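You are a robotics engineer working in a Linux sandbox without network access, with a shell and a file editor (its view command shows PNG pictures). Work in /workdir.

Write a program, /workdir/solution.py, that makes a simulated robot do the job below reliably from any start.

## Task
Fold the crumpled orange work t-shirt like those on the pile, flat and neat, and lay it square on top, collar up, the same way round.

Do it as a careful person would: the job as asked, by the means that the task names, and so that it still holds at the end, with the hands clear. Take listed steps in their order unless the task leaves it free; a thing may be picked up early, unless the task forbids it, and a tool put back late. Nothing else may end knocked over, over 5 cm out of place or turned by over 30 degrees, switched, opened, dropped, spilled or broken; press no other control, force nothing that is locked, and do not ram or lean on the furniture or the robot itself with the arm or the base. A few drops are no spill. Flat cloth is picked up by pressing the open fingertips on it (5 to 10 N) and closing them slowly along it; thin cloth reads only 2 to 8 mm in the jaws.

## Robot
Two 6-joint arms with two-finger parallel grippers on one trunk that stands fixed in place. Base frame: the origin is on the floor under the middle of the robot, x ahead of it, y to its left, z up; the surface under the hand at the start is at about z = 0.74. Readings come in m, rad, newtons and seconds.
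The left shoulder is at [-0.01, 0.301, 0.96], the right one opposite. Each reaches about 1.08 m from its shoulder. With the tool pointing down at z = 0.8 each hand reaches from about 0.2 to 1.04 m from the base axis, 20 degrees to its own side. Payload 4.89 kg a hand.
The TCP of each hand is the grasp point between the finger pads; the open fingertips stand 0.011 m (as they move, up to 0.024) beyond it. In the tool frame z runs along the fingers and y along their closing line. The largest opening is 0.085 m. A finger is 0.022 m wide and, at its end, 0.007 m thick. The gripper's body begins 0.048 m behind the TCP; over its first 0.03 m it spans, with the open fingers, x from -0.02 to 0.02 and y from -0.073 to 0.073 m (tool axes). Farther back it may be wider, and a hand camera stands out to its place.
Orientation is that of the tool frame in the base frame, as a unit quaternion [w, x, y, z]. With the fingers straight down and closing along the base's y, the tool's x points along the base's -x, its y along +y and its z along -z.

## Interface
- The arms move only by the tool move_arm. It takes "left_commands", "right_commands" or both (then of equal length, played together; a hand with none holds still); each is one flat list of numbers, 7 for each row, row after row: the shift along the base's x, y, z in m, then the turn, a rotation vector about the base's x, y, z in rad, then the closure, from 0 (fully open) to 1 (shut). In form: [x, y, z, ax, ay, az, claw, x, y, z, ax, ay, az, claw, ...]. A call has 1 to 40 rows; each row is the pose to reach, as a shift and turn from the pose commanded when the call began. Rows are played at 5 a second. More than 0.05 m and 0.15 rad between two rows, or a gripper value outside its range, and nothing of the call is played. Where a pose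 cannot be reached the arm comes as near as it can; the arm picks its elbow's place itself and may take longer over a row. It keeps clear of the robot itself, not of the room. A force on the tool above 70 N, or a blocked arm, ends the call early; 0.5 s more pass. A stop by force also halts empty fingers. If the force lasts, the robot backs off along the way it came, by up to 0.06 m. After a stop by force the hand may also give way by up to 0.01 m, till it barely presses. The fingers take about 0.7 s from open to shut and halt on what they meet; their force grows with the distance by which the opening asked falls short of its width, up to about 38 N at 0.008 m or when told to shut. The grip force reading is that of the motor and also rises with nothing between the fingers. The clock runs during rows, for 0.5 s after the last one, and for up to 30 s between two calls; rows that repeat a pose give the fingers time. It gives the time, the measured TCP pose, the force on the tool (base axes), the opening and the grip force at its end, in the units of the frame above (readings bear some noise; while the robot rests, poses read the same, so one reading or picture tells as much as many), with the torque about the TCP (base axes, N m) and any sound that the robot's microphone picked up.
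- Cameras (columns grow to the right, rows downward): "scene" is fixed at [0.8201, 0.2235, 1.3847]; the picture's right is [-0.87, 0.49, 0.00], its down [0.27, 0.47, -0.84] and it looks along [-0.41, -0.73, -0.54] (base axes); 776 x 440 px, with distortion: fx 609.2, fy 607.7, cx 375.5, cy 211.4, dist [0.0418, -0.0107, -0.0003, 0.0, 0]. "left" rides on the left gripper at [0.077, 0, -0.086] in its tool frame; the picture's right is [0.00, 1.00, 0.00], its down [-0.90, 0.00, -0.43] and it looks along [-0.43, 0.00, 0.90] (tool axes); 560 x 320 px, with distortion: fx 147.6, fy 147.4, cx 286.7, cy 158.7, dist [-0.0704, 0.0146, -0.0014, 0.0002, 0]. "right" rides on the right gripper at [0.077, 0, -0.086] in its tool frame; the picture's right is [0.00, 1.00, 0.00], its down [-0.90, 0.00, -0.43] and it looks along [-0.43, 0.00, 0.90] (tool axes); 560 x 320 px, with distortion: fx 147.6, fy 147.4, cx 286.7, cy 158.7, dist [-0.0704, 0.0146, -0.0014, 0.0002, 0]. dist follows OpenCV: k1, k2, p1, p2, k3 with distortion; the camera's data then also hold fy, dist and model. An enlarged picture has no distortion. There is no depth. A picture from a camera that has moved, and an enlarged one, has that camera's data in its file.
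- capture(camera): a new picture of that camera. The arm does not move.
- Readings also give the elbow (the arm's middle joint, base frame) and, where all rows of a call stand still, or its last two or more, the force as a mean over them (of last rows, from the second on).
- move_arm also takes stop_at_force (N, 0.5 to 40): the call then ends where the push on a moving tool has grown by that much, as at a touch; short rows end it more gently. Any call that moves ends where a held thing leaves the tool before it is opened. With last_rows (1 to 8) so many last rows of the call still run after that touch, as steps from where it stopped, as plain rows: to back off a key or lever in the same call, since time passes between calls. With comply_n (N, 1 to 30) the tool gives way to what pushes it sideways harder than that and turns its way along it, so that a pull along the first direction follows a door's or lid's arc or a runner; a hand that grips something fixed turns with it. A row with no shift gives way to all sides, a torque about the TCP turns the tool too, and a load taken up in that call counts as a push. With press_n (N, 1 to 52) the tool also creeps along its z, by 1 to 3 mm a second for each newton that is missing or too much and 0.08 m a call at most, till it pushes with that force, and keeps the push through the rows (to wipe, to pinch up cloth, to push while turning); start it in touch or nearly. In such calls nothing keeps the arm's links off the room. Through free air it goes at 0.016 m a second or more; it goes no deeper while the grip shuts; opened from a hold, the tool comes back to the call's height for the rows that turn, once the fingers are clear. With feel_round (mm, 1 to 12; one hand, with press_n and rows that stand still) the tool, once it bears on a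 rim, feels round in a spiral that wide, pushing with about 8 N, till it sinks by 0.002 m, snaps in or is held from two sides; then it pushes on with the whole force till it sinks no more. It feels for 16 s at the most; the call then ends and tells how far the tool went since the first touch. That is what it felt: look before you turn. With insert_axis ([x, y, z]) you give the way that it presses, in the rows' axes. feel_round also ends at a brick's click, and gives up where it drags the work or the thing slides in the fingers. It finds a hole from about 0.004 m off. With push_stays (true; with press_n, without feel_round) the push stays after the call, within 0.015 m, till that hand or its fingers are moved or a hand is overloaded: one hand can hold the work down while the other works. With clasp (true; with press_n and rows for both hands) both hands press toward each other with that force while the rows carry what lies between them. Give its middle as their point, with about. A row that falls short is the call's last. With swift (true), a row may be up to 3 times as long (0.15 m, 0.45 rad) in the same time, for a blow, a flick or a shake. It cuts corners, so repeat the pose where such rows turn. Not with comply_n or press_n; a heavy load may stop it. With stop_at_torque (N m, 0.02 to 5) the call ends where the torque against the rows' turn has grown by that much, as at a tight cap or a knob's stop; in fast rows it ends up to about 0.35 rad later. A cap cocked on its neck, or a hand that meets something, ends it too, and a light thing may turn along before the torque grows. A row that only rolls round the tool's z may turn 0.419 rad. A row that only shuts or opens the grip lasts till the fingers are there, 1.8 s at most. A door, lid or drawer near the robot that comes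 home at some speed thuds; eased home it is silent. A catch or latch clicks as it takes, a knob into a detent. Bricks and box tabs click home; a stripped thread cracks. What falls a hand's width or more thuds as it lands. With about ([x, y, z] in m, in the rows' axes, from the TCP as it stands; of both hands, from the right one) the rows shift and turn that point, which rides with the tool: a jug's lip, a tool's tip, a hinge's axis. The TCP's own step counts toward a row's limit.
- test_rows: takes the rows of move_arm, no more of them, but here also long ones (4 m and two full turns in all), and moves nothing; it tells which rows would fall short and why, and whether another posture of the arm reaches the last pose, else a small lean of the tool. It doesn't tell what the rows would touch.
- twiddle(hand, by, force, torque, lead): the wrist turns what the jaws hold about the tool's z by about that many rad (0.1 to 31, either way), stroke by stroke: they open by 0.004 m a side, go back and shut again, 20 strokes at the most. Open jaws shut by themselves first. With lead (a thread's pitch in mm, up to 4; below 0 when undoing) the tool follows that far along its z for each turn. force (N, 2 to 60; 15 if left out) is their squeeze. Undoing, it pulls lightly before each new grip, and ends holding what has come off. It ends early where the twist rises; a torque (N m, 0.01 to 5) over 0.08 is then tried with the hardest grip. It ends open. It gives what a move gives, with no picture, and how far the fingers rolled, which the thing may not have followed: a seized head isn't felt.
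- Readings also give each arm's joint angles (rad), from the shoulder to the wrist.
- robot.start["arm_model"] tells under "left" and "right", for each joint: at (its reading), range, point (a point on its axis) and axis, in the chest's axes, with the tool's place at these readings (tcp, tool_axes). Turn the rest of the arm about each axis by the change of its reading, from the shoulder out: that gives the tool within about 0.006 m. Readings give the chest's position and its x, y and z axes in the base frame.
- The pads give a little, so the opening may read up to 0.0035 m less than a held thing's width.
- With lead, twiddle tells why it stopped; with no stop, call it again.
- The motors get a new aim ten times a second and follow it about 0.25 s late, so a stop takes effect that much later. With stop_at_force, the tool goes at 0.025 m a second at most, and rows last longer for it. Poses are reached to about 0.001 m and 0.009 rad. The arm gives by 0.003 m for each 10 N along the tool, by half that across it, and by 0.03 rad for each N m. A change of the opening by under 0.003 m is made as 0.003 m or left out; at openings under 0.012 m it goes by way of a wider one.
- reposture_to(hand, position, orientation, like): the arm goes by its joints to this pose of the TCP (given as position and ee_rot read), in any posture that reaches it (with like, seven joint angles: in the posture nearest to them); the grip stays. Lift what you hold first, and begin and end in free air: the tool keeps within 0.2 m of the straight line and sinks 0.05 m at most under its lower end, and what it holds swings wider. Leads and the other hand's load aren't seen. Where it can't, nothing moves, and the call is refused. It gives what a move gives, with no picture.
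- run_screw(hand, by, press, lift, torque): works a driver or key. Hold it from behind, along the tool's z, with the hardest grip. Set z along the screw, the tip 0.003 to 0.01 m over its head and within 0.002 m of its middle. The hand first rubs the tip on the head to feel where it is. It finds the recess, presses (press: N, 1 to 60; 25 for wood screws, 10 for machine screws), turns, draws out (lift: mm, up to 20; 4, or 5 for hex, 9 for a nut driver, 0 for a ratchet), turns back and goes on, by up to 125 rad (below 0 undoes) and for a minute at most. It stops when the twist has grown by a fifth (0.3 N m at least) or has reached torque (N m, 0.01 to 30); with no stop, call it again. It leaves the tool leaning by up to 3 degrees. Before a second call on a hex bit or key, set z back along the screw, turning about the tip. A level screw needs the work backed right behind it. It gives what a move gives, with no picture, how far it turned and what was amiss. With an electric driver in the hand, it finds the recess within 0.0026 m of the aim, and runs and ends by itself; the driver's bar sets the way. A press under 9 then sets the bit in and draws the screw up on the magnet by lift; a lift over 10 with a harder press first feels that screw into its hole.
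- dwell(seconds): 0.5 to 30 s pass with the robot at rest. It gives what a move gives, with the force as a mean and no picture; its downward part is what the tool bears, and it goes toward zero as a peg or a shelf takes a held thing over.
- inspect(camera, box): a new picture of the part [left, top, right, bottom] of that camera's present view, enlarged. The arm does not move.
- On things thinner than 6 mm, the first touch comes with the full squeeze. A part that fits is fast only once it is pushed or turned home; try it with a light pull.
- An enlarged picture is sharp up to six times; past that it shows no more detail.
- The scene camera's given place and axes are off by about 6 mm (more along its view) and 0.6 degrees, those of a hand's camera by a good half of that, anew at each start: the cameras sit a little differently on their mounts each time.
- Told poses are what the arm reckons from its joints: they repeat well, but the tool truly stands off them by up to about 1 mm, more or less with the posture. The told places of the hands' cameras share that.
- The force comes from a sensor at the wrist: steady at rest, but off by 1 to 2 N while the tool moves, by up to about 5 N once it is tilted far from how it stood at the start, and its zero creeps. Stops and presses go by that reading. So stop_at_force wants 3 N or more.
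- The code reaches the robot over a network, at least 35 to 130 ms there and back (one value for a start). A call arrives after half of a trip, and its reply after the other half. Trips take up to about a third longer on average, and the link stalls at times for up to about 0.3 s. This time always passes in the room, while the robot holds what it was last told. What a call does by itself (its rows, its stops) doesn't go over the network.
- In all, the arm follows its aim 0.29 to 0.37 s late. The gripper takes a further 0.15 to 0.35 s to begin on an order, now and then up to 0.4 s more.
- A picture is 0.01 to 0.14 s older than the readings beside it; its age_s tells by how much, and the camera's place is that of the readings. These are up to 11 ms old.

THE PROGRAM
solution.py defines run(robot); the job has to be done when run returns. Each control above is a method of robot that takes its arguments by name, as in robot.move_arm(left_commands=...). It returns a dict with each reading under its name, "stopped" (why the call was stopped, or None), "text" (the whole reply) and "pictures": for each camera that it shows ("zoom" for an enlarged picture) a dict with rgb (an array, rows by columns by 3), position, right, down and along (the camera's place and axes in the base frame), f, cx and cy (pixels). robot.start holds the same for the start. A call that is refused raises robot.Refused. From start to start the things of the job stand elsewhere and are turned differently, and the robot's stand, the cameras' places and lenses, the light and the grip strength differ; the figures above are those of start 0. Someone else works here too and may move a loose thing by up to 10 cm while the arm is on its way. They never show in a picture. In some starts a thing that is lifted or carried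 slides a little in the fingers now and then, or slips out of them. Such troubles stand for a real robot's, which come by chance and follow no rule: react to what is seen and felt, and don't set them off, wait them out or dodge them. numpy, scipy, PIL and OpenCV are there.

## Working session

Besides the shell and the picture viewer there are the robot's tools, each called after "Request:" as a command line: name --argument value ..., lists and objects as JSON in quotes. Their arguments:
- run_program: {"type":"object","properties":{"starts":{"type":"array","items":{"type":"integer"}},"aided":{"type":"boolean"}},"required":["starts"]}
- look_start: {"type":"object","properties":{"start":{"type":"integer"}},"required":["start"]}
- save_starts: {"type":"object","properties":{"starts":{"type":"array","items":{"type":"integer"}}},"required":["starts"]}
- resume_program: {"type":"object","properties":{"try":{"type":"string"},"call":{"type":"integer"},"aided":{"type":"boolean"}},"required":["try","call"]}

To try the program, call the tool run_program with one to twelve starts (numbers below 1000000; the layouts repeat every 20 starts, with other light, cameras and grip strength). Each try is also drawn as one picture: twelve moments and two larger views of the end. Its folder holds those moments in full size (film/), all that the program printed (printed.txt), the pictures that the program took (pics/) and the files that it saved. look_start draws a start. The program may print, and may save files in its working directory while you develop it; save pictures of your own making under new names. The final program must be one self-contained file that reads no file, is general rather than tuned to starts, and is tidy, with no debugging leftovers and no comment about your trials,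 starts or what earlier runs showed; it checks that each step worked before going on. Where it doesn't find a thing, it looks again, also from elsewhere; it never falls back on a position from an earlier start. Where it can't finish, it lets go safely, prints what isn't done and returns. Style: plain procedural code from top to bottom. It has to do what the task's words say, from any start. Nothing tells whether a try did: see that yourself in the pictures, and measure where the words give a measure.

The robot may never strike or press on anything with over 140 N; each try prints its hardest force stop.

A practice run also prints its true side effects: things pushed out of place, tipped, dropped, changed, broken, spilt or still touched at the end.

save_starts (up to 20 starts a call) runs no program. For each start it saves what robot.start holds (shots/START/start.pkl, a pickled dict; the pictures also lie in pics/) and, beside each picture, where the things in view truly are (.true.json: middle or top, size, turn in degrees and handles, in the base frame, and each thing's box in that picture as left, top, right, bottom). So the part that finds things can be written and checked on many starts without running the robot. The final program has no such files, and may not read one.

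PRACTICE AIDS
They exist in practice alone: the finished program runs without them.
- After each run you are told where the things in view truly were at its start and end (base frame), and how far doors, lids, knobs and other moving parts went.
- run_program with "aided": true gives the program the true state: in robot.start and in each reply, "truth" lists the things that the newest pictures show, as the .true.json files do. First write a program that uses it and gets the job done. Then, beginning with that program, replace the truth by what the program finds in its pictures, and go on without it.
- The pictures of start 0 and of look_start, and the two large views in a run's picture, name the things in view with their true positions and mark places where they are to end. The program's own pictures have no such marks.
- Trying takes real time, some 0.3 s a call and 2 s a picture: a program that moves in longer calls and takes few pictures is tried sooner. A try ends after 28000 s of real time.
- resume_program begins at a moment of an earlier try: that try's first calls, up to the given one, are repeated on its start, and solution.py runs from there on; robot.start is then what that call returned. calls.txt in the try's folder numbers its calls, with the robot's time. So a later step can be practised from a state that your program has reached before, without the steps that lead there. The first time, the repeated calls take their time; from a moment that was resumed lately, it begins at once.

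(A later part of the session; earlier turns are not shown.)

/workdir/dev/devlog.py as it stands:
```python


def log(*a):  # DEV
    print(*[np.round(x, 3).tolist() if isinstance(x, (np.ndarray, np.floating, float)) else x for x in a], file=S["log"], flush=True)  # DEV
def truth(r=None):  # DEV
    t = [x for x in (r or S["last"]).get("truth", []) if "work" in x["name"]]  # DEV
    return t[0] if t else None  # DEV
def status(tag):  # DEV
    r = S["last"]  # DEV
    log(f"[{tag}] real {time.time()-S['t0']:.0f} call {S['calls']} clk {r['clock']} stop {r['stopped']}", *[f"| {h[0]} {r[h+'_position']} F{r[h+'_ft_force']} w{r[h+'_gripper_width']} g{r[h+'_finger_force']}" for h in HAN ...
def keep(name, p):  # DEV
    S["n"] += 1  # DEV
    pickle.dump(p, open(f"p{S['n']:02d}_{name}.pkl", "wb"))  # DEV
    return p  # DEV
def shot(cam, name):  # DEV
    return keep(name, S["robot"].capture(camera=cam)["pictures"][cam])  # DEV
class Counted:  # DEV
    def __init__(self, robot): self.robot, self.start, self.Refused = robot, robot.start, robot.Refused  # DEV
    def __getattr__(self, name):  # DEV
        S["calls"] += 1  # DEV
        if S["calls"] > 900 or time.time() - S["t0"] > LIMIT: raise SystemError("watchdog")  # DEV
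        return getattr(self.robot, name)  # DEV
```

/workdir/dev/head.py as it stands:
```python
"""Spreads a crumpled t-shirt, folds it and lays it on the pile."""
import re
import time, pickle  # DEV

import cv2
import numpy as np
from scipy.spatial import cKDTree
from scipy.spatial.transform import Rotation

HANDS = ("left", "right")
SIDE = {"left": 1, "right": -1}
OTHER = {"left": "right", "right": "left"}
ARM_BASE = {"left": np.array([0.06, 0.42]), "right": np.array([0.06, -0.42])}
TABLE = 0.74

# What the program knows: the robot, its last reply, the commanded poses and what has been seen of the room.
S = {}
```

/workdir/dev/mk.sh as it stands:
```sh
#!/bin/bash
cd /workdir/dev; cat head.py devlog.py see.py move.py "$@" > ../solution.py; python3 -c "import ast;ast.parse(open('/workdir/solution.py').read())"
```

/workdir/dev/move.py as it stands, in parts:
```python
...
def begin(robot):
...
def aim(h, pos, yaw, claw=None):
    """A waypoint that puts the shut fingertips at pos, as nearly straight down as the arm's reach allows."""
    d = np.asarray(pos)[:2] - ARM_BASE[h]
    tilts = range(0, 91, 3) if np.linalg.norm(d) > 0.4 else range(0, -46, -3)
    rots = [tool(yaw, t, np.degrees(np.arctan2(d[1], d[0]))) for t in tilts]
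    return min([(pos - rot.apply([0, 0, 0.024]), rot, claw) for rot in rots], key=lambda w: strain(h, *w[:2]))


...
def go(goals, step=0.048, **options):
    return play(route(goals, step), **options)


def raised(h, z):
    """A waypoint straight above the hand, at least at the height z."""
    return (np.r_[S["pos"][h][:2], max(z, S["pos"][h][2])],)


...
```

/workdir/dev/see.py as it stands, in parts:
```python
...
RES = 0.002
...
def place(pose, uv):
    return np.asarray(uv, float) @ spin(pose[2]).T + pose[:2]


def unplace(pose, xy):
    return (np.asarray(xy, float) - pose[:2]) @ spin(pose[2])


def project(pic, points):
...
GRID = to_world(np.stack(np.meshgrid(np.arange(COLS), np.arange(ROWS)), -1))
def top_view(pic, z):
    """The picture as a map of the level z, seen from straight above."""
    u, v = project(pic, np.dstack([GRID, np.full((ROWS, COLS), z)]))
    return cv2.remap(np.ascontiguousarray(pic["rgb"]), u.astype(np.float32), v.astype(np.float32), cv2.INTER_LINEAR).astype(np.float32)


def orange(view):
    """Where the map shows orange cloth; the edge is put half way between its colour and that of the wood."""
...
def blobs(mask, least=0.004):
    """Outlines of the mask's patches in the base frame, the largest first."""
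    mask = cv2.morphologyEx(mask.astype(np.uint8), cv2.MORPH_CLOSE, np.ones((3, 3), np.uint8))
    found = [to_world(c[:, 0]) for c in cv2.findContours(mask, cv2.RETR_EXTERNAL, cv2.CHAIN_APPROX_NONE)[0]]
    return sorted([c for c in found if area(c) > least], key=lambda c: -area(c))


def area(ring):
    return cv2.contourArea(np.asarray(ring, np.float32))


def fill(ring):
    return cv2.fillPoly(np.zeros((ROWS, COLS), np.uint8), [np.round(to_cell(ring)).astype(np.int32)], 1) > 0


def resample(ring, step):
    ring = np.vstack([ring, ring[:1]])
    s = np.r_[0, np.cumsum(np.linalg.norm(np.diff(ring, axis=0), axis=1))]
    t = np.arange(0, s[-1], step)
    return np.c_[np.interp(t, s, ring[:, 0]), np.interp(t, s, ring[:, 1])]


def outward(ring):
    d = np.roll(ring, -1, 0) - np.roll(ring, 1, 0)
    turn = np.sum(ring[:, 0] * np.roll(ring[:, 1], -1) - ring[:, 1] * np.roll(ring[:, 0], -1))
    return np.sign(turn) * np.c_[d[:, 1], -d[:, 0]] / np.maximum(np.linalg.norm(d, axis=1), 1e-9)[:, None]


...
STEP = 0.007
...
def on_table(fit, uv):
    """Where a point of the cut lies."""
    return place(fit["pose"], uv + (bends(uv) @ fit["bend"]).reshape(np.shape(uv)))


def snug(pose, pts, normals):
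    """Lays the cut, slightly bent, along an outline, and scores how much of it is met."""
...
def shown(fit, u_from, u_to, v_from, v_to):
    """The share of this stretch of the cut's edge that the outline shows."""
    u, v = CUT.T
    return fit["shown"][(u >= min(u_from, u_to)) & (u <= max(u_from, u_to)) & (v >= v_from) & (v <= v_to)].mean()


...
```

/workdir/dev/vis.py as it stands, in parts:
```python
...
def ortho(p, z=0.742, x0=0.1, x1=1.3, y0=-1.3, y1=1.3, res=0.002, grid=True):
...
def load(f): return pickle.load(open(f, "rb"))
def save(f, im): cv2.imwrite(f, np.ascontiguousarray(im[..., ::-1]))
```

View /workdir/pics/o1.png

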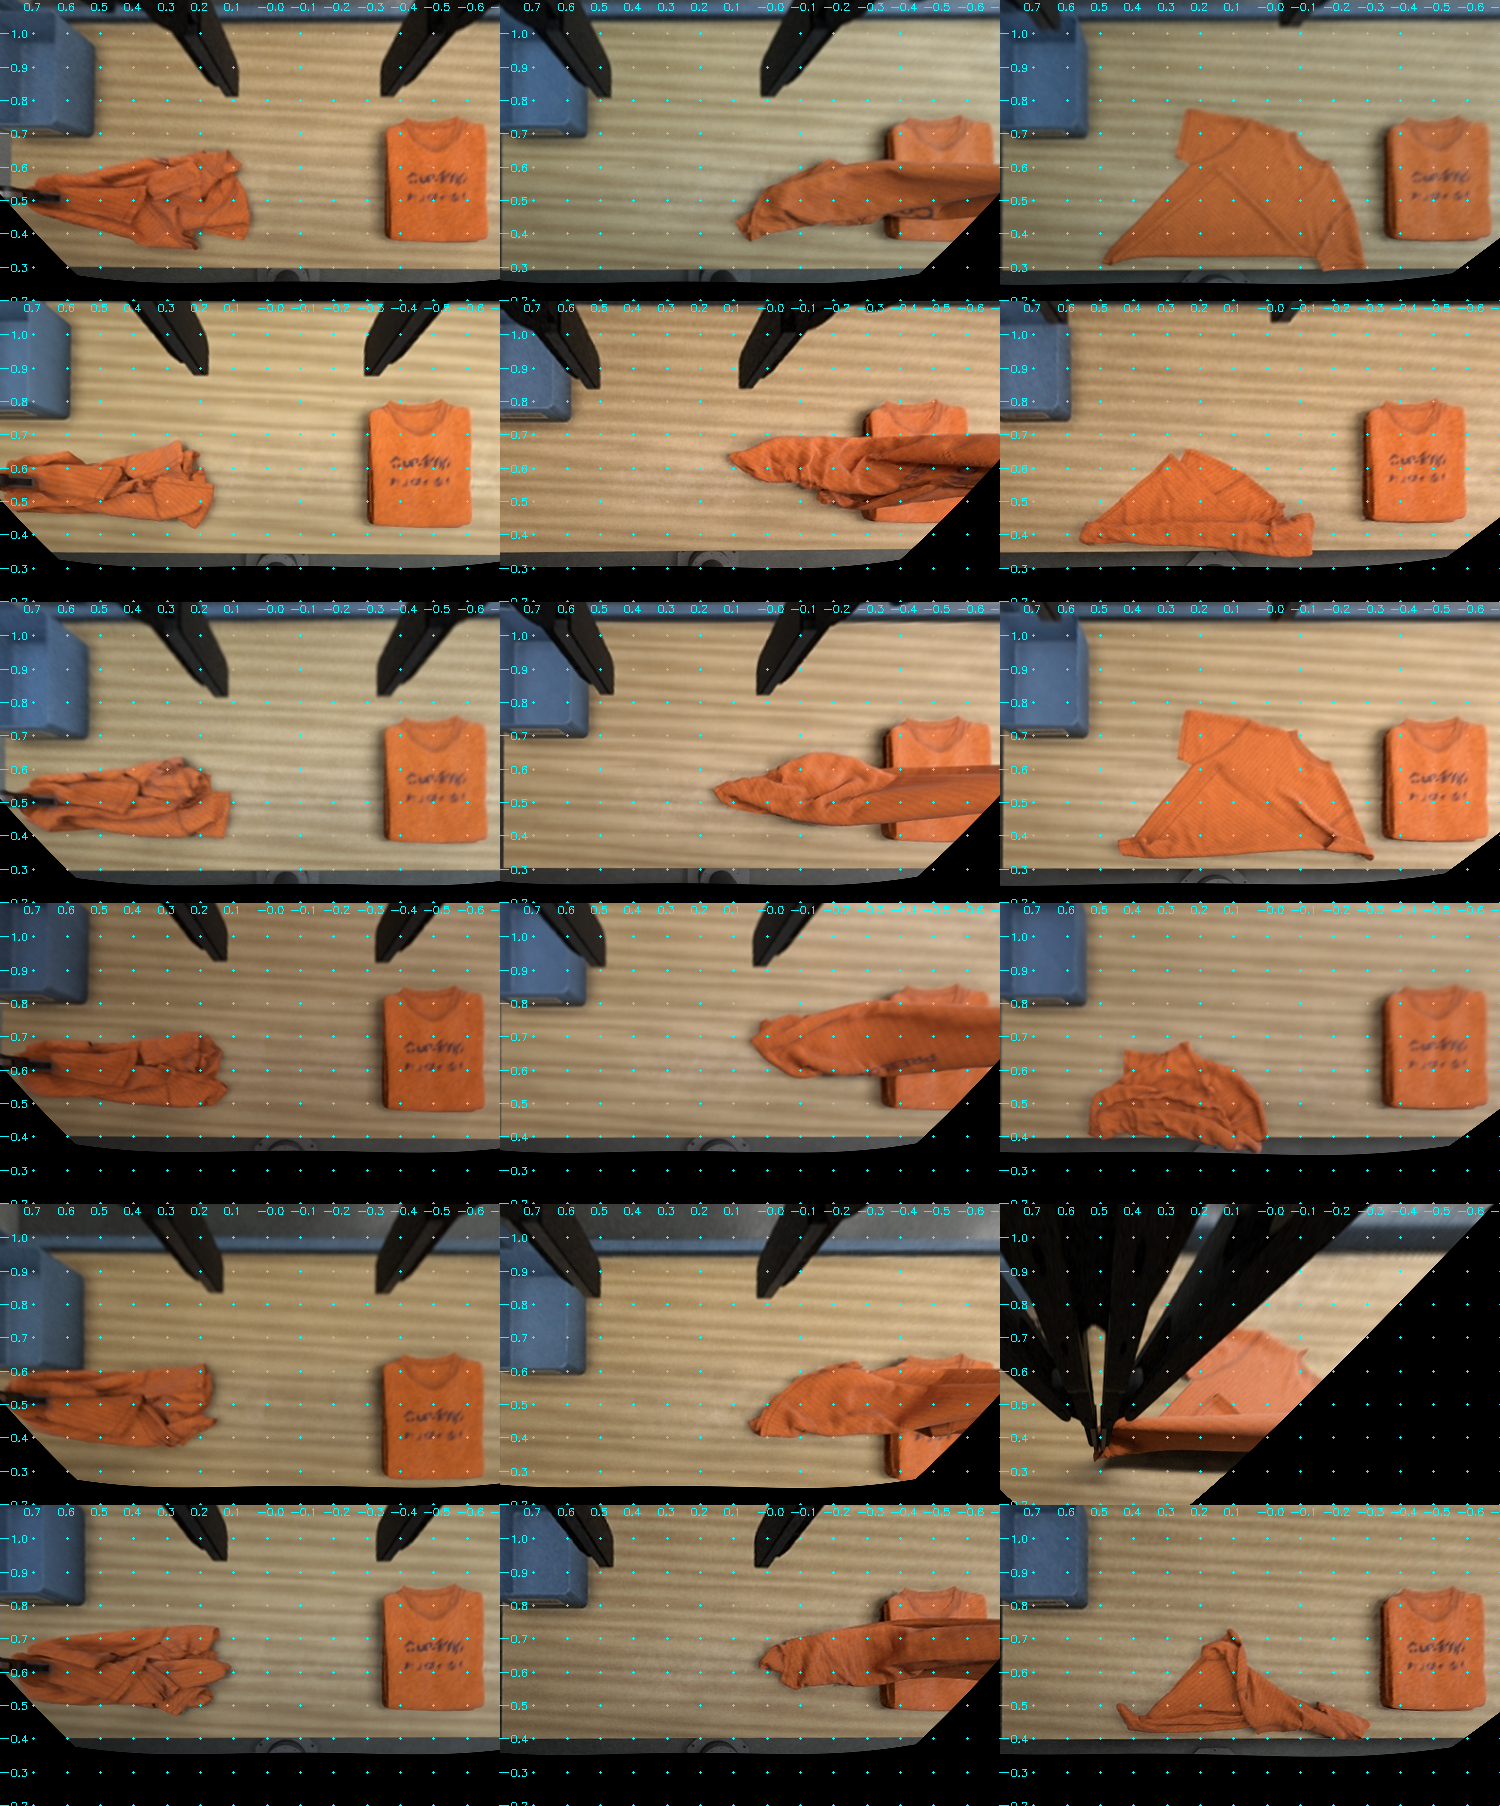

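```bash
cd /workdir/dev; cat > e13.py <<'E'

LIMIT = 600

def run(robot):
    begin(robot)
    go({h: [raised(h, 1.15), aim(h, [0.55, 0.4 * SIDE[h] - 0.05, 1.3], 0, 0.0), ()] for h in HANDS})
    status("survey")
    for h in HANDS: shot(h, h)
    pic = pickle.load(open("p02_right.pkl", "rb"))
    ring = min([b for b in blobs(orange(top_view(pic, 0.775)), 0.08)], key=lambda b: b.mean(0)[1])
    x, y = ring.mean(0)
    go({"right": [aim("right", [x + 0.06, y, 1.2], 0, 0.0), ()]})
    pic = shot("right", "w")
    u, v = project(pic, [[x + i * 0.27, y + j * 0.25, TABLE] for i in (-1, 1) for j in (-1, 1)])
    box = [int(max(0, u.min())), int(max(0, v.min())), int(min(559, u.max())), int(min(319, v.max()))]
    keep("pile", S["robot"].inspect(camera="right", box=box)["pictures"]["zoom"])
E
./mk.sh e13.py; python3 - <<'E'
import pickle
for i in range(20):
    s=pickle.load(open(f'/workdir/shots/{i}/start.pkl','rb'))
    print(i, s['left_position'], s['right_position'], s['left_ee_rot'], s['right_ee_rot'])
E
```

```text
0 [0.5601, -0.0267, 1.0321] [0.37, -0.5739, 1.0285] [-0.001, 0.0, 1.0, 0.0] [0.0, 0.0, 1.0, -0.001]
1 [0.4928, 0.3764, 1.0337] [0.4742, -0.0205, 1.1181] [0.0, 0.0, 1.0, 0.0] [-0.001, 0.0, 1.0, 0.001]
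2 [0.6193, 0.2135, 1.0339] [0.5309, -0.1802, 1.0628] [0.0, 0.0, 1.0, -0.001] [0.0, 0.0, 1.0, 0.001]
3 [0.5582, 0.0491, 1.0661] [0.6448, -0.4025, 1.0966] [0.0, 0.001, 1.0, 0.001] [0.001, 0.0, 1.0, -0.001]
4 [0.4592, 0.5172, 1.1018] [0.5593, 0.0317, 1.0735] [0.0, 0.0, 1.0, 0.0] [0.0, 0.0, 1.0, 0.001]
5 [0.6085, 0.4186, 1.0507] [0.5558, -0.068, 1.0846] [0.0, 0.0, 1.0, 0.0] [0.001, 0.0, 1.0, 0.002]
6 [0.5127, 0.2271, 1.0952] [0.5679, -0.1812, 1.0915] [0.0, 0.0, 1.0, 0.0] [0.0, 0.0, 1.0, 0.0]
7 [0.5613, 0.3434, 1.0535] [0.5215, -0.2054, 1.0984] [0.0, 0.002, 1.0, 0.001] [0.0, 0.001, 1.0, 0.0]
8 [0.5408, 0.3095, 1.0563] [0.5464, -0.1238, 1.0692] [0.0, 0.0, 1.0, -0.001] [0.0, 0.0, 1.0, 0.001]
9 [0.626, 0.33, 1.1163] [0.524, -0.1985, 1.0667] [0.0, 0.0, 1.0, 0.0] [0.0, 0.0, 1.0, 0.0]
10 [0.6014, 0.3087, 1.0848] [0.5321, -0.1759, 1.0518] [0.0, 0.0, 1.0, 0.0] [0.0, 0.0, 1.0, 0.0]
11 [0.5335, 0.1719, 1.0411] [0.5268, -0.1914, 1.0622] [0.0, 0.0, 1.0, 0.0] [0.0, 0.0, 1.0, 0.0]
12 [0.5578, 0.0563, 1.0388] [0.4624, -0.3979, 1.0628] [0.0, 0.0, 1.0, 0.0] [0.0, 0.001, 1.0, -0.001]
13 [0.6492, 0.4448, 1.0784] [0.6122, -0.145, 1.0472] [0.0, -0.001, 1.0, 0.0] [-0.001, 0.0, 1.0, 0.0]
14 [0.5626, 0.3288, 1.0694] [0.5308, -0.1801, 1.0588] [0.002, 0.001, 1.0, 0.003] [0.0, 0.001, 1.0, 0.001]
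15 [0.5825, 0.1813, 1.0825] [0.6277, -0.284, 1.0174] [0.0, 0.002, 1.0, -0.001] [0.0, 0.0, 1.0, 0.0]
16 [0.5914, 0.2879, 1.0706] [0.6043, -0.2715, 1.0798] [0.0, 0.0, 1.0, 0.0] [0.0, 0.0, 1.0, 0.001]
17 [0.6163, 0.268, 1.0794] [0.5987, -0.3123, 1.0969] [0.0, 0.0, 1.0, 0.0] [0.0, 0.0, 1.0, 0.0]
18 [0.6317, 0.2474, 1.1091] [0.5669, -0.2027, 1.0645] [0.0, 0.001, 1.0, 0.0] [0.0, 0.0, 1.0, 0.0]
19 [0.5599, 0.0274, 1.0713] [0.4871, -0.481, 1.0565] [0.001, 0.001, 1.0, 0.0] [0.0, 0.0, 1.0, 0.0]
```

Request:
run_program --starts '[0,1,3,4,7,8,10,12,13,14,19,6]'

```text
start 0: the program ran to its end; ended at 8 s after 7 calls; force stops 0; side effects: none; picture: runs/016_start0/film.png
truly, at the start (base frame, m): orange work t-shirt middle [0.573, -0.493, 0.781], its own corners (two of the hem, then the upper outer ends) [[0.433, -0.467, 0.742], [0.571, -0.475, 0.741], [0.497, -0.58, 0.743], [0.494, -0.423, 0.741]], the middle of its top edge [0.713, -0.484, 0.749], 13% lying open
truly, at the end (base frame, m): orange work t-shirt middle [0.573, -0.493, 0.781], its own corners (two of the hem, then the upper outer ends) [[0.433, -0.467, 0.742], [0.571, -0.475, 0.741], [0.497, -0.58, 0.743], [0.494, -0.423, 0.741]], the middle of its top edge [0.713, -0.484, 0.749], 13% lying open

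start 1: the program ran to its end; ended at 7 s after 7 calls; force stops 0; side effects: none; picture: runs/016_start1/film.png
truly, at the start (base frame, m): orange work t-shirt middle [0.497, 0.231, 0.781], its own corners (two of the hem, then the upper outer ends) [[0.357, 0.261, 0.742], [0.495, 0.249, 0.741], [0.419, 0.146, 0.743], [0.42, 0.303, 0.741]], the middle of its top edge [0.637, 0.236, 0.749], 13% lying open; folded orange t-shirt middle [0.57, -0.274, 0.769], turned -89.0 degrees
truly, at the end (base frame, m): orange work t-shirt middle [0.497, 0.231, 0.781], its own corners (two of the hem, then the upper outer ends) [[0.357, 0.261, 0.742], [0.495, 0.249, 0.741], [0.419, 0.146, 0.743], [0.42, 0.303, 0.741]], the middle of its top edge [0.637, 0.236, 0.749], 13% lying open

start 3: the program ran to its end; ended at 6 s after 7 calls; force stops 0; side effects: none; picture: runs/016_start3/film.png
truly, at the start (base frame, m): orange work t-shirt middle [0.454, -0.062, 0.781], its own corners (two of the hem, then the upper outer ends) [[0.33, 0.01, 0.742], [0.458, -0.044, 0.741], [0.353, -0.118, 0.743], [0.403, 0.03, 0.741]], the middle of its top edge [0.589, -0.101, 0.749], 13% lying open; folded orange t-shirt middle [0.47, -0.574, 0.769], turned -89.0 degrees; folded orange t-shirt middle [0.476, -0.582, 0.749], turned -91.0 degrees
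truly, at the end (base frame, m): orange work t-shirt middle [0.454, -0.062, 0.781], its own corners (two of the hem, then the upper outer ends) [[0.33, 0.01, 0.742], [0.458, -0.044, 0.741], [0.353, -0.118, 0.743], [0.403, 0.03, 0.741]], the middle of its top edge [0.589, -0.101, 0.749], 13% lying open

start 4: the program ran to its end; ended at 7 s after 7 calls; force stops 0; side effects: none; picture: runs/016_start4/film.png
truly, at the start (base frame, m): orange work t-shirt middle [0.47, 0.252, 0.781], its own corners (two of the hem, then the upper outer ends) [[0.327, 0.253, 0.742], [0.465, 0.27, 0.741], [0.411, 0.153, 0.743], [0.38, 0.307, 0.741]], the middle of its top edge [0.606, 0.285, 0.749], 13% lying open; folded orange t-shirt middle [0.47, -0.274, 0.769], turned -89.0 degrees
truly, at the end (base frame, m): orange work t-shirt middle [0.47, 0.252, 0.781], its own corners (two of the hem, then the upper outer ends) [[0.327, 0.253, 0.742], [0.465, 0.27, 0.741], [0.411, 0.153, 0.743], [0.38, 0.307, 0.741]], the middle of its top edge [0.606, 0.285, 0.749], 13% lying open

start 7: the program ran to its end; ended at 6 s after 7 calls; force stops 0; side effects: none; picture: runs/016_start7/film.png
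truly, at the start (base frame, m): orange work t-shirt middle [0.494, 0.105, 0.781], its own corners (two of the hem, then the upper outer ends) [[0.365, 0.167, 0.742], [0.497, 0.123, 0.741], [0.398, 0.041, 0.743], [0.436, 0.193, 0.741]], the middle of its top edge [0.632, 0.077, 0.749], 13% lying open; folded orange t-shirt middle [0.52, -0.424, 0.769], turned -89.0 degrees; folded orange t-shirt middle [0.526, -0.432, 0.749], turned -91.0 degrees
truly, at the end (base frame, m): orange work t-shirt middle [0.494, 0.105, 0.781], its own corners (two of the hem, then the upper outer ends) [[0.365, 0.167, 0.742], [0.497, 0.123, 0.741], [0.398, 0.041, 0.743], [0.436, 0.193, 0.741]], the middle of its top edge [0.632, 0.077, 0.749], 13% lying open

start 8: the program ran to its end; ended at 7 s after 7 calls; force stops 0; side effects: none; picture: runs/016_start8/film.png
truly, at the start (base frame, m): orange work t-shirt middle [0.718, 0.117, 0.781], its own corners (two of the hem, then the upper outer ends) [[0.581, 0.157, 0.742], [0.717, 0.136, 0.741], [0.634, 0.038, 0.743], [0.646, 0.194, 0.741]], the middle of its top edge [0.858, 0.112, 0.749], 13% lying open; folded orange t-shirt middle [0.67, -0.374, 0.769], turned -89.0 degrees; folded orange t-shirt middle [0.676, -0.382, 0.749], turned -91.0 degrees
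truly, at the end (base frame, m): orange work t-shirt middle [0.718, 0.117, 0.781], its own corners (two of the hem, then the upper outer ends) [[0.581, 0.157, 0.742], [0.717, 0.136, 0.741], [0.634, 0.038, 0.743], [0.646, 0.194, 0.741]], the middle of its top edge [0.858, 0.112, 0.749], 13% lying open

start 10: the program ran to its end; ended at 7 s after 7 calls; force stops 0; side effects: none; picture: runs/016_start10/film.png
truly, at the start (base frame, m): orange work t-shirt middle [0.703, -0.022, 0.781], its own corners (two of the hem, then the upper outer ends) [[0.565, 0.015, 0.742], [0.702, -0.004, 0.741], [0.62, -0.103, 0.743], [0.63, 0.054, 0.741]], the middle of its top edge [0.843, -0.024, 0.749], 13% lying open
truly, at the end (base frame, m): orange work t-shirt middle [0.703, -0.022, 0.781], its own corners (two of the hem, then the upper outer ends) [[0.565, 0.015, 0.742], [0.702, -0.004, 0.741], [0.62, -0.103, 0.743], [0.63, 0.054, 0.741]], the middle of its top edge [0.843, -0.024, 0.749], 13% lying open

start 12: the program ran to its end; ended at 7 s after 7 calls; force stops 0; side effects: none; picture: runs/016_start12/film.png
truly, at the start (base frame, m): orange work t-shirt middle [0.558, -0.267, 0.781], its own corners (two of the hem, then the upper outer ends) [[0.417, -0.244, 0.742], [0.556, -0.249, 0.741], [0.485, -0.356, 0.743], [0.478, -0.199, 0.741]], the middle of its top edge [0.698, -0.255, 0.749], 13% lying open; folded orange t-shirt middle [0.57, -0.674, 0.769], turned -89.0 degrees; folded orange t-shirt middle [0.576, -0.682, 0.749], turned -91.0 degrees
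truly, at the end (base frame, m): orange work t-shirt middle [0.558, -0.267, 0.781], its own corners (two of the hem, then the upper outer ends) [[0.417, -0.244, 0.742], [0.556, -0.249, 0.741], [0.485, -0.356, 0.743], [0.478, -0.199, 0.741]], the middle of its top edge [0.698, -0.255, 0.749], 13% lying open

start 13: the program ran to its end; ended at 7 s after 7 calls; force stops 0; side effects: none; picture: runs/016_start13/film.png
truly, at the start (base frame, m): orange work t-shirt middle [0.547, 0.16, 0.781], its own corners (two of the hem, then the upper outer ends) [[0.43, 0.243, 0.742], [0.552, 0.178, 0.741], [0.441, 0.113, 0.743], [0.504, 0.257, 0.741]], the middle of its top edge [0.677, 0.109, 0.749], 13% lying open; folded orange t-shirt middle [0.57, -0.374, 0.769], turned -89.0 degrees; folded orange t-shirt middle [0.576, -0.382, 0.749], turned -91.0 degrees
truly, at the end (base frame, m): orange work t-shirt middle [0.547, 0.16, 0.781], its own corners (two of the hem, then the upper outer ends) [[0.43, 0.243, 0.742], [0.552, 0.178, 0.741], [0.441, 0.113, 0.743], [0.504, 0.257, 0.741]], the middle of its top edge [0.677, 0.109, 0.749], 13% lying open

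start 14: the program ran to its end; ended at 6 s after 7 calls; force stops 0; side effects: none; picture: runs/016_start14/film.png
truly, at the start (base frame, m): orange work t-shirt middle [0.548, 0.072, 0.781], its own corners (two of the hem, then the upper outer ends) [[0.406, 0.087, 0.742], [0.545, 0.09, 0.741], [0.48, -0.021, 0.743], [0.465, 0.135, 0.741]], the middle of its top edge [0.687, 0.092, 0.749], 13% lying open; folded orange t-shirt middle [0.62, -0.424, 0.769], turned -89.0 degrees; folded orange t-shirt middle [0.626, -0.432, 0.749], turned -91.0 degrees
truly, at the end (base frame, m): orange work t-shirt middle [0.548, 0.072, 0.781], its own corners (two of the hem, then the upper outer ends) [[0.406, 0.087, 0.742], [0.545, 0.09, 0.741], [0.48, -0.021, 0.743], [0.465, 0.135, 0.741]], the middle of its top edge [0.687, 0.092, 0.749], 13% lying open

start 19: the program ran to its end; ended at 8 s after 7 calls; force stops 0; side effects: none; picture: runs/016_start19/film.png
truly, at the start (base frame, m): orange work t-shirt middle [0.764, -0.24, 0.781], its own corners (two of the hem, then the upper outer ends) [[0.622, -0.223, 0.742], [0.761, -0.222, 0.741], [0.695, -0.332, 0.743], [0.681, -0.176, 0.741]], the middle of its top edge [0.904, -0.222, 0.749], 13% lying open; folded orange t-shirt middle [0.72, -0.724, 0.769], turned -89.0 degrees
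truly, at the end (base frame, m): orange work t-shirt middle [0.764, -0.24, 0.781], its own corners (two of the hem, then the upper outer ends) [[0.622, -0.223, 0.742], [0.761, -0.222, 0.741], [0.695, -0.332, 0.743], [0.681, -0.176, 0.741]], the middle of its top edge [0.904, -0.222, 0.749], 13% lying open

start 6: the program ran to its end; ended at 5 s after 7 calls; force stops 0; side effects: none; picture: runs/016_start6/film.png
truly, at the start (base frame, m): orange work t-shirt middle [0.478, 0.052, 0.781], its own corners (two of the hem, then the upper outer ends) [[0.354, 0.123, 0.742], [0.482, 0.07, 0.741], [0.378, -0.005, 0.743], [0.426, 0.144, 0.741]], the middle of its top edge [0.613, 0.015, 0.749], 13% lying open; folded orange t-shirt middle [0.47, -0.474, 0.769], turned -89.0 degrees
truly, at the end (base frame, m): orange work t-shirt middle [0.478, 0.052, 0.781], its own corners (two of the hem, then the upper outer ends) [[0.354, 0.123, 0.742], [0.482, 0.07, 0.741], [0.378, -0.005, 0.743], [0.426, 0.144, 0.741]], the middle of its top edge [0.613, 0.015, 0.749], 13% lying open
```

```bash
cd /workdir/dev; cat > o4.py <<'E'
from vis import *
import glob
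rows=[]
for s in (0,1,3,8,12,19):
    d=f'/workdir/runs/016_start{s}'
    ims=[ortho(load(d+'/'+f),x0=0.1,x1=1.3,y0=-1.3,y1=1.3,res=0.004) for f in ('p01_left.pkl','p02_right.pkl')]
    p=load(d+'/p04_pile.pkl'); ims.append(cv2.resize(p['rgb'],(300,300)))
    rows.append(np.hstack(ims))
save('/workdir/pics/o1.png',np.vstack(rows))
print(p['rgb'].shape)
E
python3 o4.py
```

```text
(318, 560, 3)
```

View /workdir/pics/o1.png

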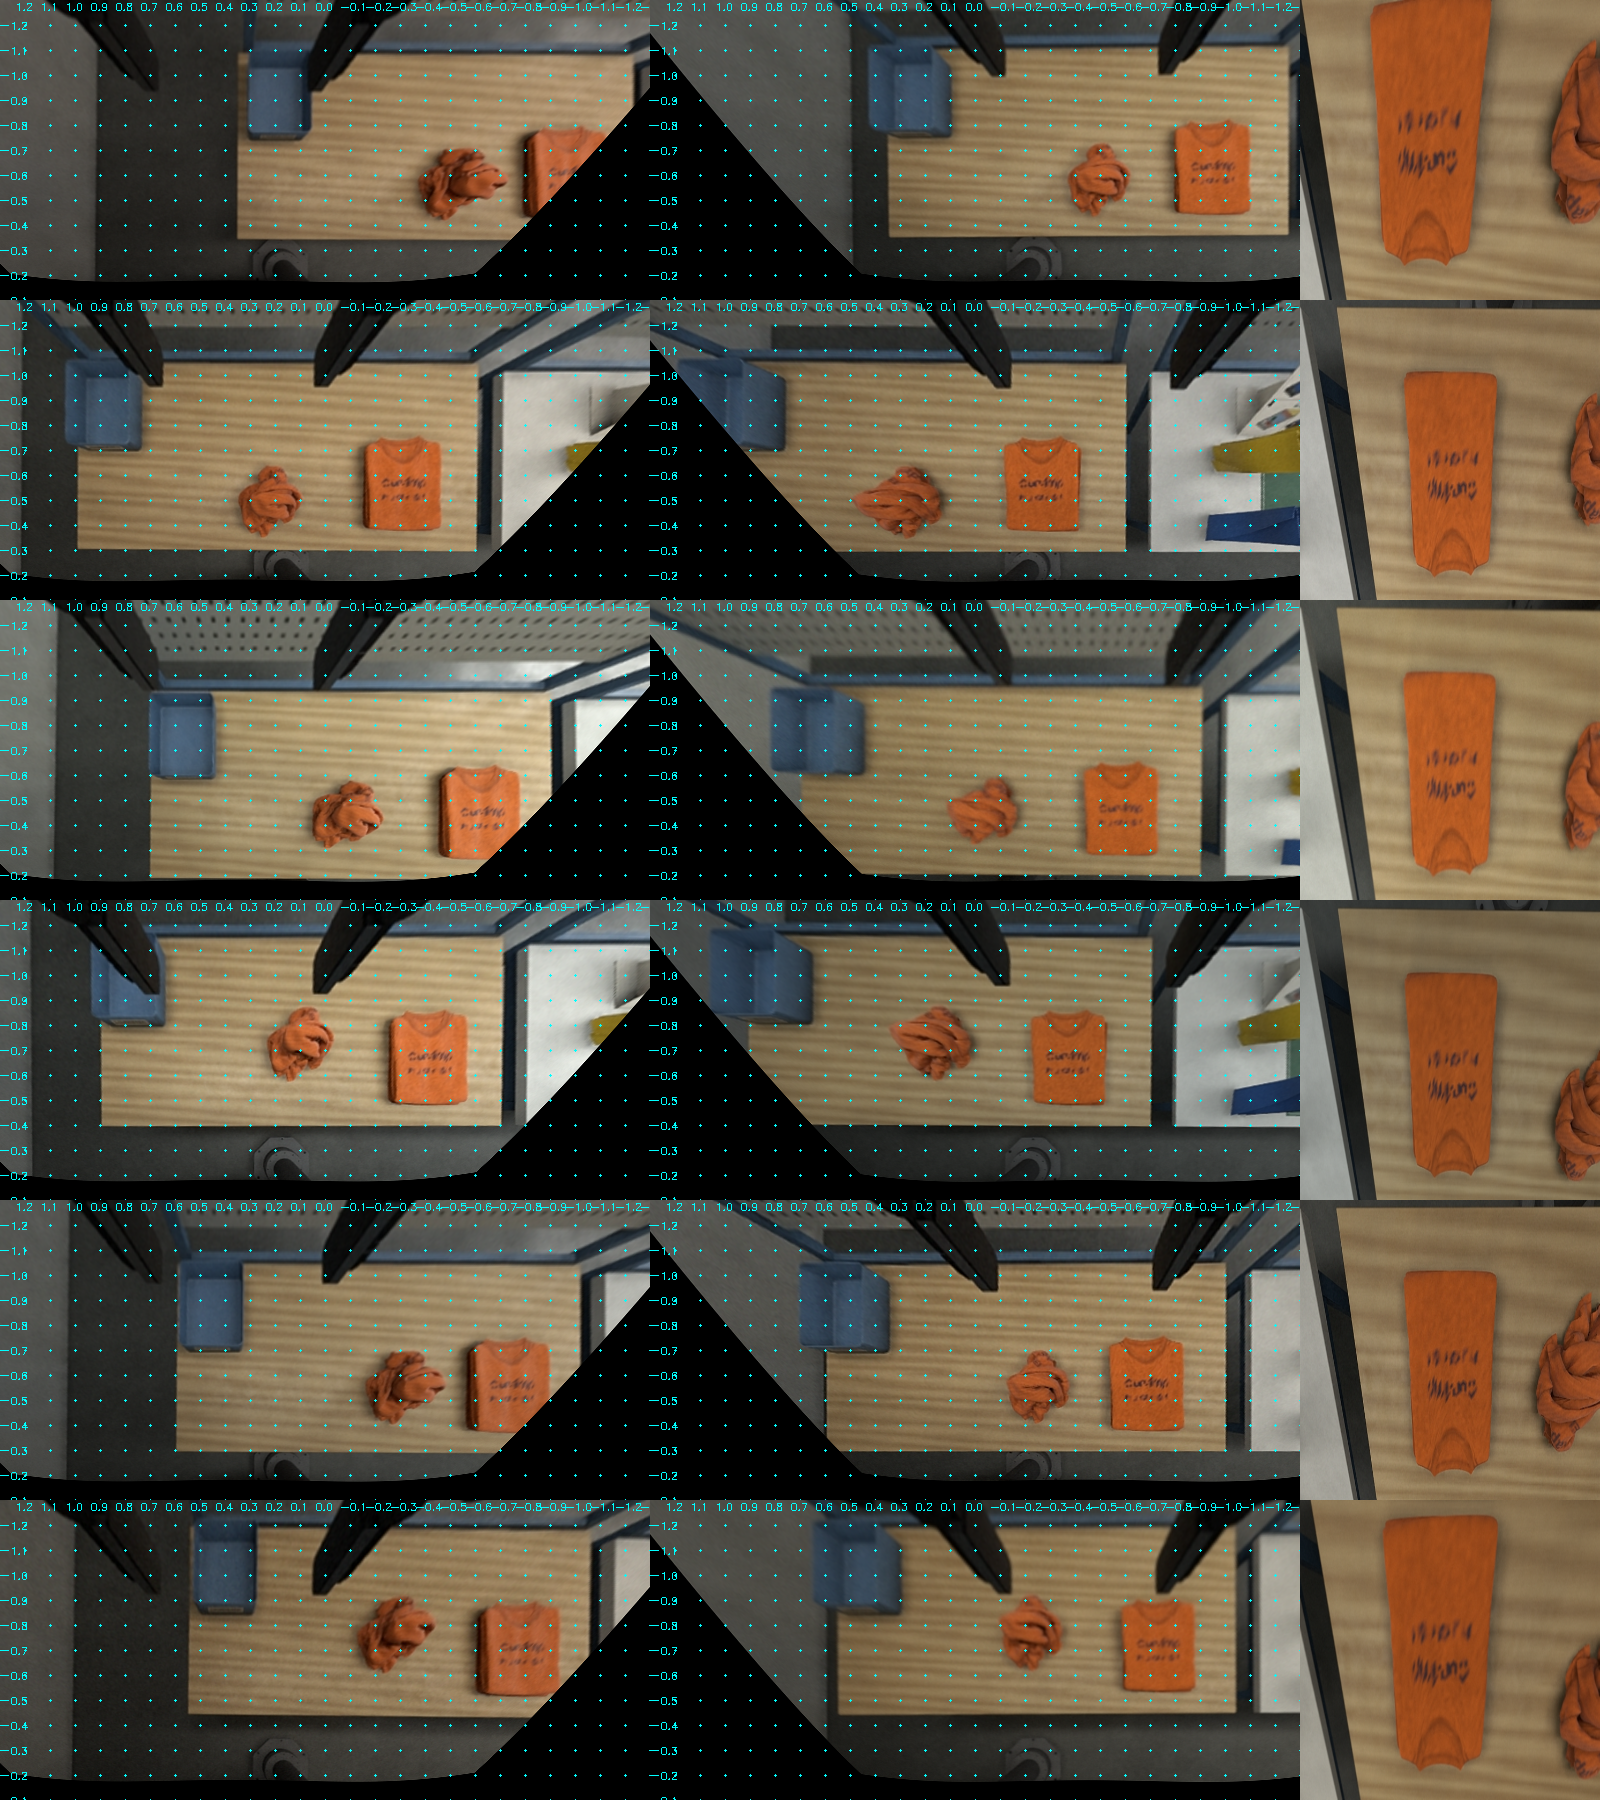

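```bash
cd /workdir/dev; cp see.py see_v1.py; cp move.py move_v1.py; cat >> see.py <<'E'


def inset(ring, xy, depth):
    """The point nearest to xy that lies at least this deep within an outline."""
    inner = GRID[cv2.distanceTransform(fill(ring).astype(np.uint8), cv2.DIST_L2, 5) * RES >= depth]
    return inner[np.linalg.norm(inner - xy, axis=1).argmin()]


def tip(ring, toward):
    """A spot just within the outline's farthest point on the table in a direction."""
    cloth = GRID[fill(ring) & (GRID[..., 0] > S["front"] + 0.02)]
    end = cloth[(cloth @ toward).argmax()]
    return cloth[np.linalg.norm(cloth - end, axis=1) < 0.04].mean(0)


def pile_in(pic):
    """The pile's pose, with v toward its collar, where the picture shows it clear of other cloth."""
    for ring in blobs(orange(top_view(pic, PILE_TOP - 0.004)), 0.07):
        corners = cv2.boxPoints(cv2.minAreaRect(ring.astype(np.float32))).astype(float)
        across, along = sorted([corners[1] - corners[0], corners[2] - corners[1]], key=np.linalg.norm)
        size = np.linalg.norm([across, along], axis=1)
        if np.abs(size - [PILE_WIDTH, PILE_LENGTH]).max() > 0.04 or area(ring) < 0.85 * size.prod():
            continue
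        pose = np.r_[corners.mean(0), np.arctan2(-along[0], along[1])]
        u, v = unplace(pose, ring).T
        if np.ptp(u[v > size[1] / 2 - 0.02]) > np.ptp(u[v < 0.02 - size[1] / 2]):
            pose[2] += np.pi
            u, v = -u, -v
        sides = [np.polyfit(v[pick], u[pick], 1) for pick in ((s * u > 0.1) & (np.abs(v + 0.02) < 0.13) for s in (-1, 1))]
        end = np.polyfit(u[(v < -0.14) & (np.abs(u) < 0.11)], v[(v < -0.14) & (np.abs(u) < 0.11)], 1)
        middle = place(pose, [(sides[0][1] + sides[1][1]) / 2, end[1] + PILE_LENGTH / 2])
        turn = pose[2] + (end[0] - sides[0][0] - sides[1][0]) / 3
        return np.r_[middle, np.arctan2(np.sin(turn), np.cos(turn))]
    return None


def pile_cover(pic):
    """What the pile hides of the table's map in this picture."""
    foot = place(S["pile"], [(i * (PILE_WIDTH / 2 + 0.018), j * (PILE_LENGTH / 2 + 0.018)) for i in (-1, 1) for j in (-1, 1)])
    eye = np.asarray(pic["position"])
    top = eye[:2] + (foot - eye[:2]) * (eye[2] - TABLE) / (eye[2] - PILE_TOP)
    return fill(cv2.convexHull(np.vstack([foot, top]).astype(np.float32))[:, 0])


def cloth_in(pic):
    """The table's map from a picture, and the outline of the loose shirt in it (None if it shows none)."""
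    view = top_view(pic, TABLE + 0.005)
    found = blobs(orange(view) & ~pile_cover(pic))
    return view, found[0] if found else None


def room_in(pic):
    """The x of the table's front edge, and the near right corner of the bin on it."""
    r, _, b = cv2.split(cv2.GaussianBlur(top_view(pic, TABLE), (0, 0), 2) + 1)
    warmth = (r - b) / (r + b)
    top = blobs((warmth > 0.13) & (r > 40))[0]
    front = np.percentile(top[np.abs(top[:, 1] - S["pile"][1] - 0.2) < 0.3, 0], 20)
    x, y = GRID[..., 0], GRID[..., 1]
    blue = blobs((warmth < -0.1) & (b > 35) & (x > front) & (x < front + 0.68) & (y > S["pile"][1]), 0.02)
    return front, blue[0].min(0) if blue else np.array([front, top[:, 1].max()])


def halved(ring, pose):
    """Measures the shirt folded in half near this pose: a frame on the fold below the collar, and the length."""
    u, v = unplace(pose, ring).T
    along_fold = (np.abs(u) < 0.18) & (v < 0.12)
    if along_fold.sum() < 100 or v.max() < 0.3:
        return None
    slope, level = np.polyfit(u[along_fold], v[along_fold], 1)
    rough = np.std(v[along_fold] - slope * u[along_fold])
    pose = np.r_[place(pose, [0, level]), pose[2] + np.arctan(slope)]
    pts = resample(ring, STEP)
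    upper = unplace(pose, pts)[:, 1] > 0.24
    fit = snug(np.r_[place(pose, [0, -FOLD_AT]), pose[2]], pts[upper], outward(pts)[upper])
    collar = unplace(pose, on_table(fit, np.array([0, 0.66])))
    pose[:2] = place(pose, [collar[0], 0])
    u, v = unplace(pose, ring).T
    near_fold = u[(v > 0.015) & (v < 0.045)]
    return {"pose": pose, "length": v[np.abs(u) < 0.1].max(), "rough": rough, "sides": np.array([-near_fold.min(), near_fold.max()]),
            "collar": shown(fit, -0.11, 0.11, 0.64, 0.7), "shoulders": v[np.abs(np.abs(u) - 0.18) < 0.04].max()}
E
python3 - <<'E'
s=open('/workdir/dev/head.py').read()
s=s.replace("TABLE = 0.74\n","TABLE = 0.74\nPILE_TOP, PILE_WIDTH, PILE_LENGTH = 0.779, 0.286, 0.372\nFOLD_AT = 0.308\n")
open('/workdir/dev/head.py','w').write(s)
E
cat > t_room.py <<'E'
import pickle,glob
exec(open('head.py').read()); exec(open('see.py').read())
P={0:(.6,-.92),1:(.57,-.274),3:(.47,-.574),4:(.47,-.274),6:(.47,-.474),7:(.52,-.424),8:(.67,-.374),10:(.72,-.474),12:(.57,-.674),13:(.57,-.374),14:(.62,-.424),19:(.72,-.724)}
L=lambda f: pickle.load(open(f,'rb'))
for s,(px,py) in P.items():
    d=f'/workdir/runs/016_start{s}/'
    pic=L(d+'p02_right.pkl'); S['pile']=pile_in(pic); z=pile_in(L(d+'p04_pile.pkl'))
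    f,b=room_in(pic); ring=cloth_in(pic)[1]
    e=lambda p: np.round([p[0]-px,p[1]-py,np.degrees(p[2])],3)
    print(s,e(S['pile']),e(z),'front',round(f-px+0.27,3),'bin',np.round(b-[px+0.15,py+1.024],3),'heap',round(area(ring),3),np.ptp(ring,axis=0))
for f in sorted(glob.glob('/workdir/runs/01[1-5]*/p*_h.pkl')):
    S['pile']=np.array([0.57,-0.474,-np.pi/2]); v,ring=cloth_in(L(f)); y=ring[ring[:,0]<ring[:,0].min()+0.03,1].mean()
    print(f[14:], {k:np.round(v,3).tolist() for k,v in halved(ring,np.array([ring[:,0].min(),y,-np.pi/2])).items()})
E
python3 t_room.py
```

```text
0 [ 3.3000e-02 -1.0000e-03 -8.9993e+01] [ 3.4000e-02 -5.0000e-03 -8.9555e+01] front 0.024 bin [0.018 0.004] heap 0.044 [0.286 0.244]
1 [-1.0000e-03 -4.0000e-03 -9.0215e+01] [ 1.0000e-03 -2.0000e-03 -8.9624e+01] front -0.008 bin [-0.008  0.026] heap 0.06 [0.282 0.352]
3 [ 8.0000e-03 -2.0000e-03 -8.9603e+01] [ 8.0000e-03 -3.0000e-03 -8.9616e+01] front -0.002 bin [-0.006  0.008] heap 0.046 [0.258 0.274]
4 [ 7.0000e-03 -9.0000e-03 -9.0109e+01] [ 7.0000e-03 -4.0000e-03 -8.9911e+01] front -0.004 bin [0.    0.002] heap 0.057 [0.272 0.346]
6 [ 6.0000e-03 -4.0000e-03 -8.9383e+01] [ 6.0000e-03 -4.0000e-03 -8.9294e+01] front -0.006 bin [-0.026 -0.008] heap 0.048 [0.258 0.29 ]
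7 [-3.000e-03 -4.000e-03 -8.993e+01] [ 0.0000e+00 -2.0000e-03 -8.9491e+01] front -0.01 bin [-0.024 -0.016] heap 0.05 [0.266 0.302]
8 [-0.0000e+00 -4.0000e-03 -9.0458e+01] [ 4.0000e-03 -2.0000e-03 -8.9748e+01] front -0.006 bin [0.    0.014] heap 0.058 [0.29 0.32]
10 [ 4.4000e-02 -3.0000e-03 -9.0072e+01] [ 5.4000e-02 -1.0000e-03 -8.9504e+01] front 0.04 bin [0.042 0.002] heap 0.052 [0.284 0.286]
12 [ 1.0000e-03  1.0000e-03 -8.9642e+01] [ 2.0000e-03  2.0000e-03 -8.9489e+01] front -0.008 bin [-0.012  0.008] heap 0.045 [0.282 0.246]
13 [ 1.0000e-03 -4.0000e-03 -9.0072e+01] [ 5.0000e-03 -2.0000e-03 -8.9401e+01] front -0.01 bin [-0.006  0.018] heap 0.052 [0.252 0.31 ]
14 [-4.0000e-03 -8.0000e-03 -9.0544e+01] [-1.0000e-03 -5.0000e-03 -9.0017e+01] front -0.01 bin [-0.008  0.002] heap 0.054 [0.284 0.316]
19 [-1.0000e-03  7.0000e-03 -8.9654e+01] [ 6.0000e-03  1.0000e-03 -8.9238e+01] front -0.01 bin [-0.004  0.014] heap 0.048 [0.296 0.246]
012_start11/p03_h.pkl {'pose': [0.409, 0.133, -1.589], 'length': 0.355, 'rough': 0.001, 'sides': [0.202, 0.26], 'collar': 1.0, 'shoulders': 0.328}
014_start11/p02_h.pkl {'pose': [0.402, 0.248, -1.56], 'length': 0.357, 'rough': 0.001, 'sides': [0.21, 0.257], 'collar': 1.0, 'shoulders': 0.329}
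015_start11/p02_h.pkl {'pose': [0.412, 0.246, -1.58], 'length': 0.347, 'rough': 0.002, 'sides': [0.206, 0.252], 'collar': 1.0, 'shoulders': 0.321}
```

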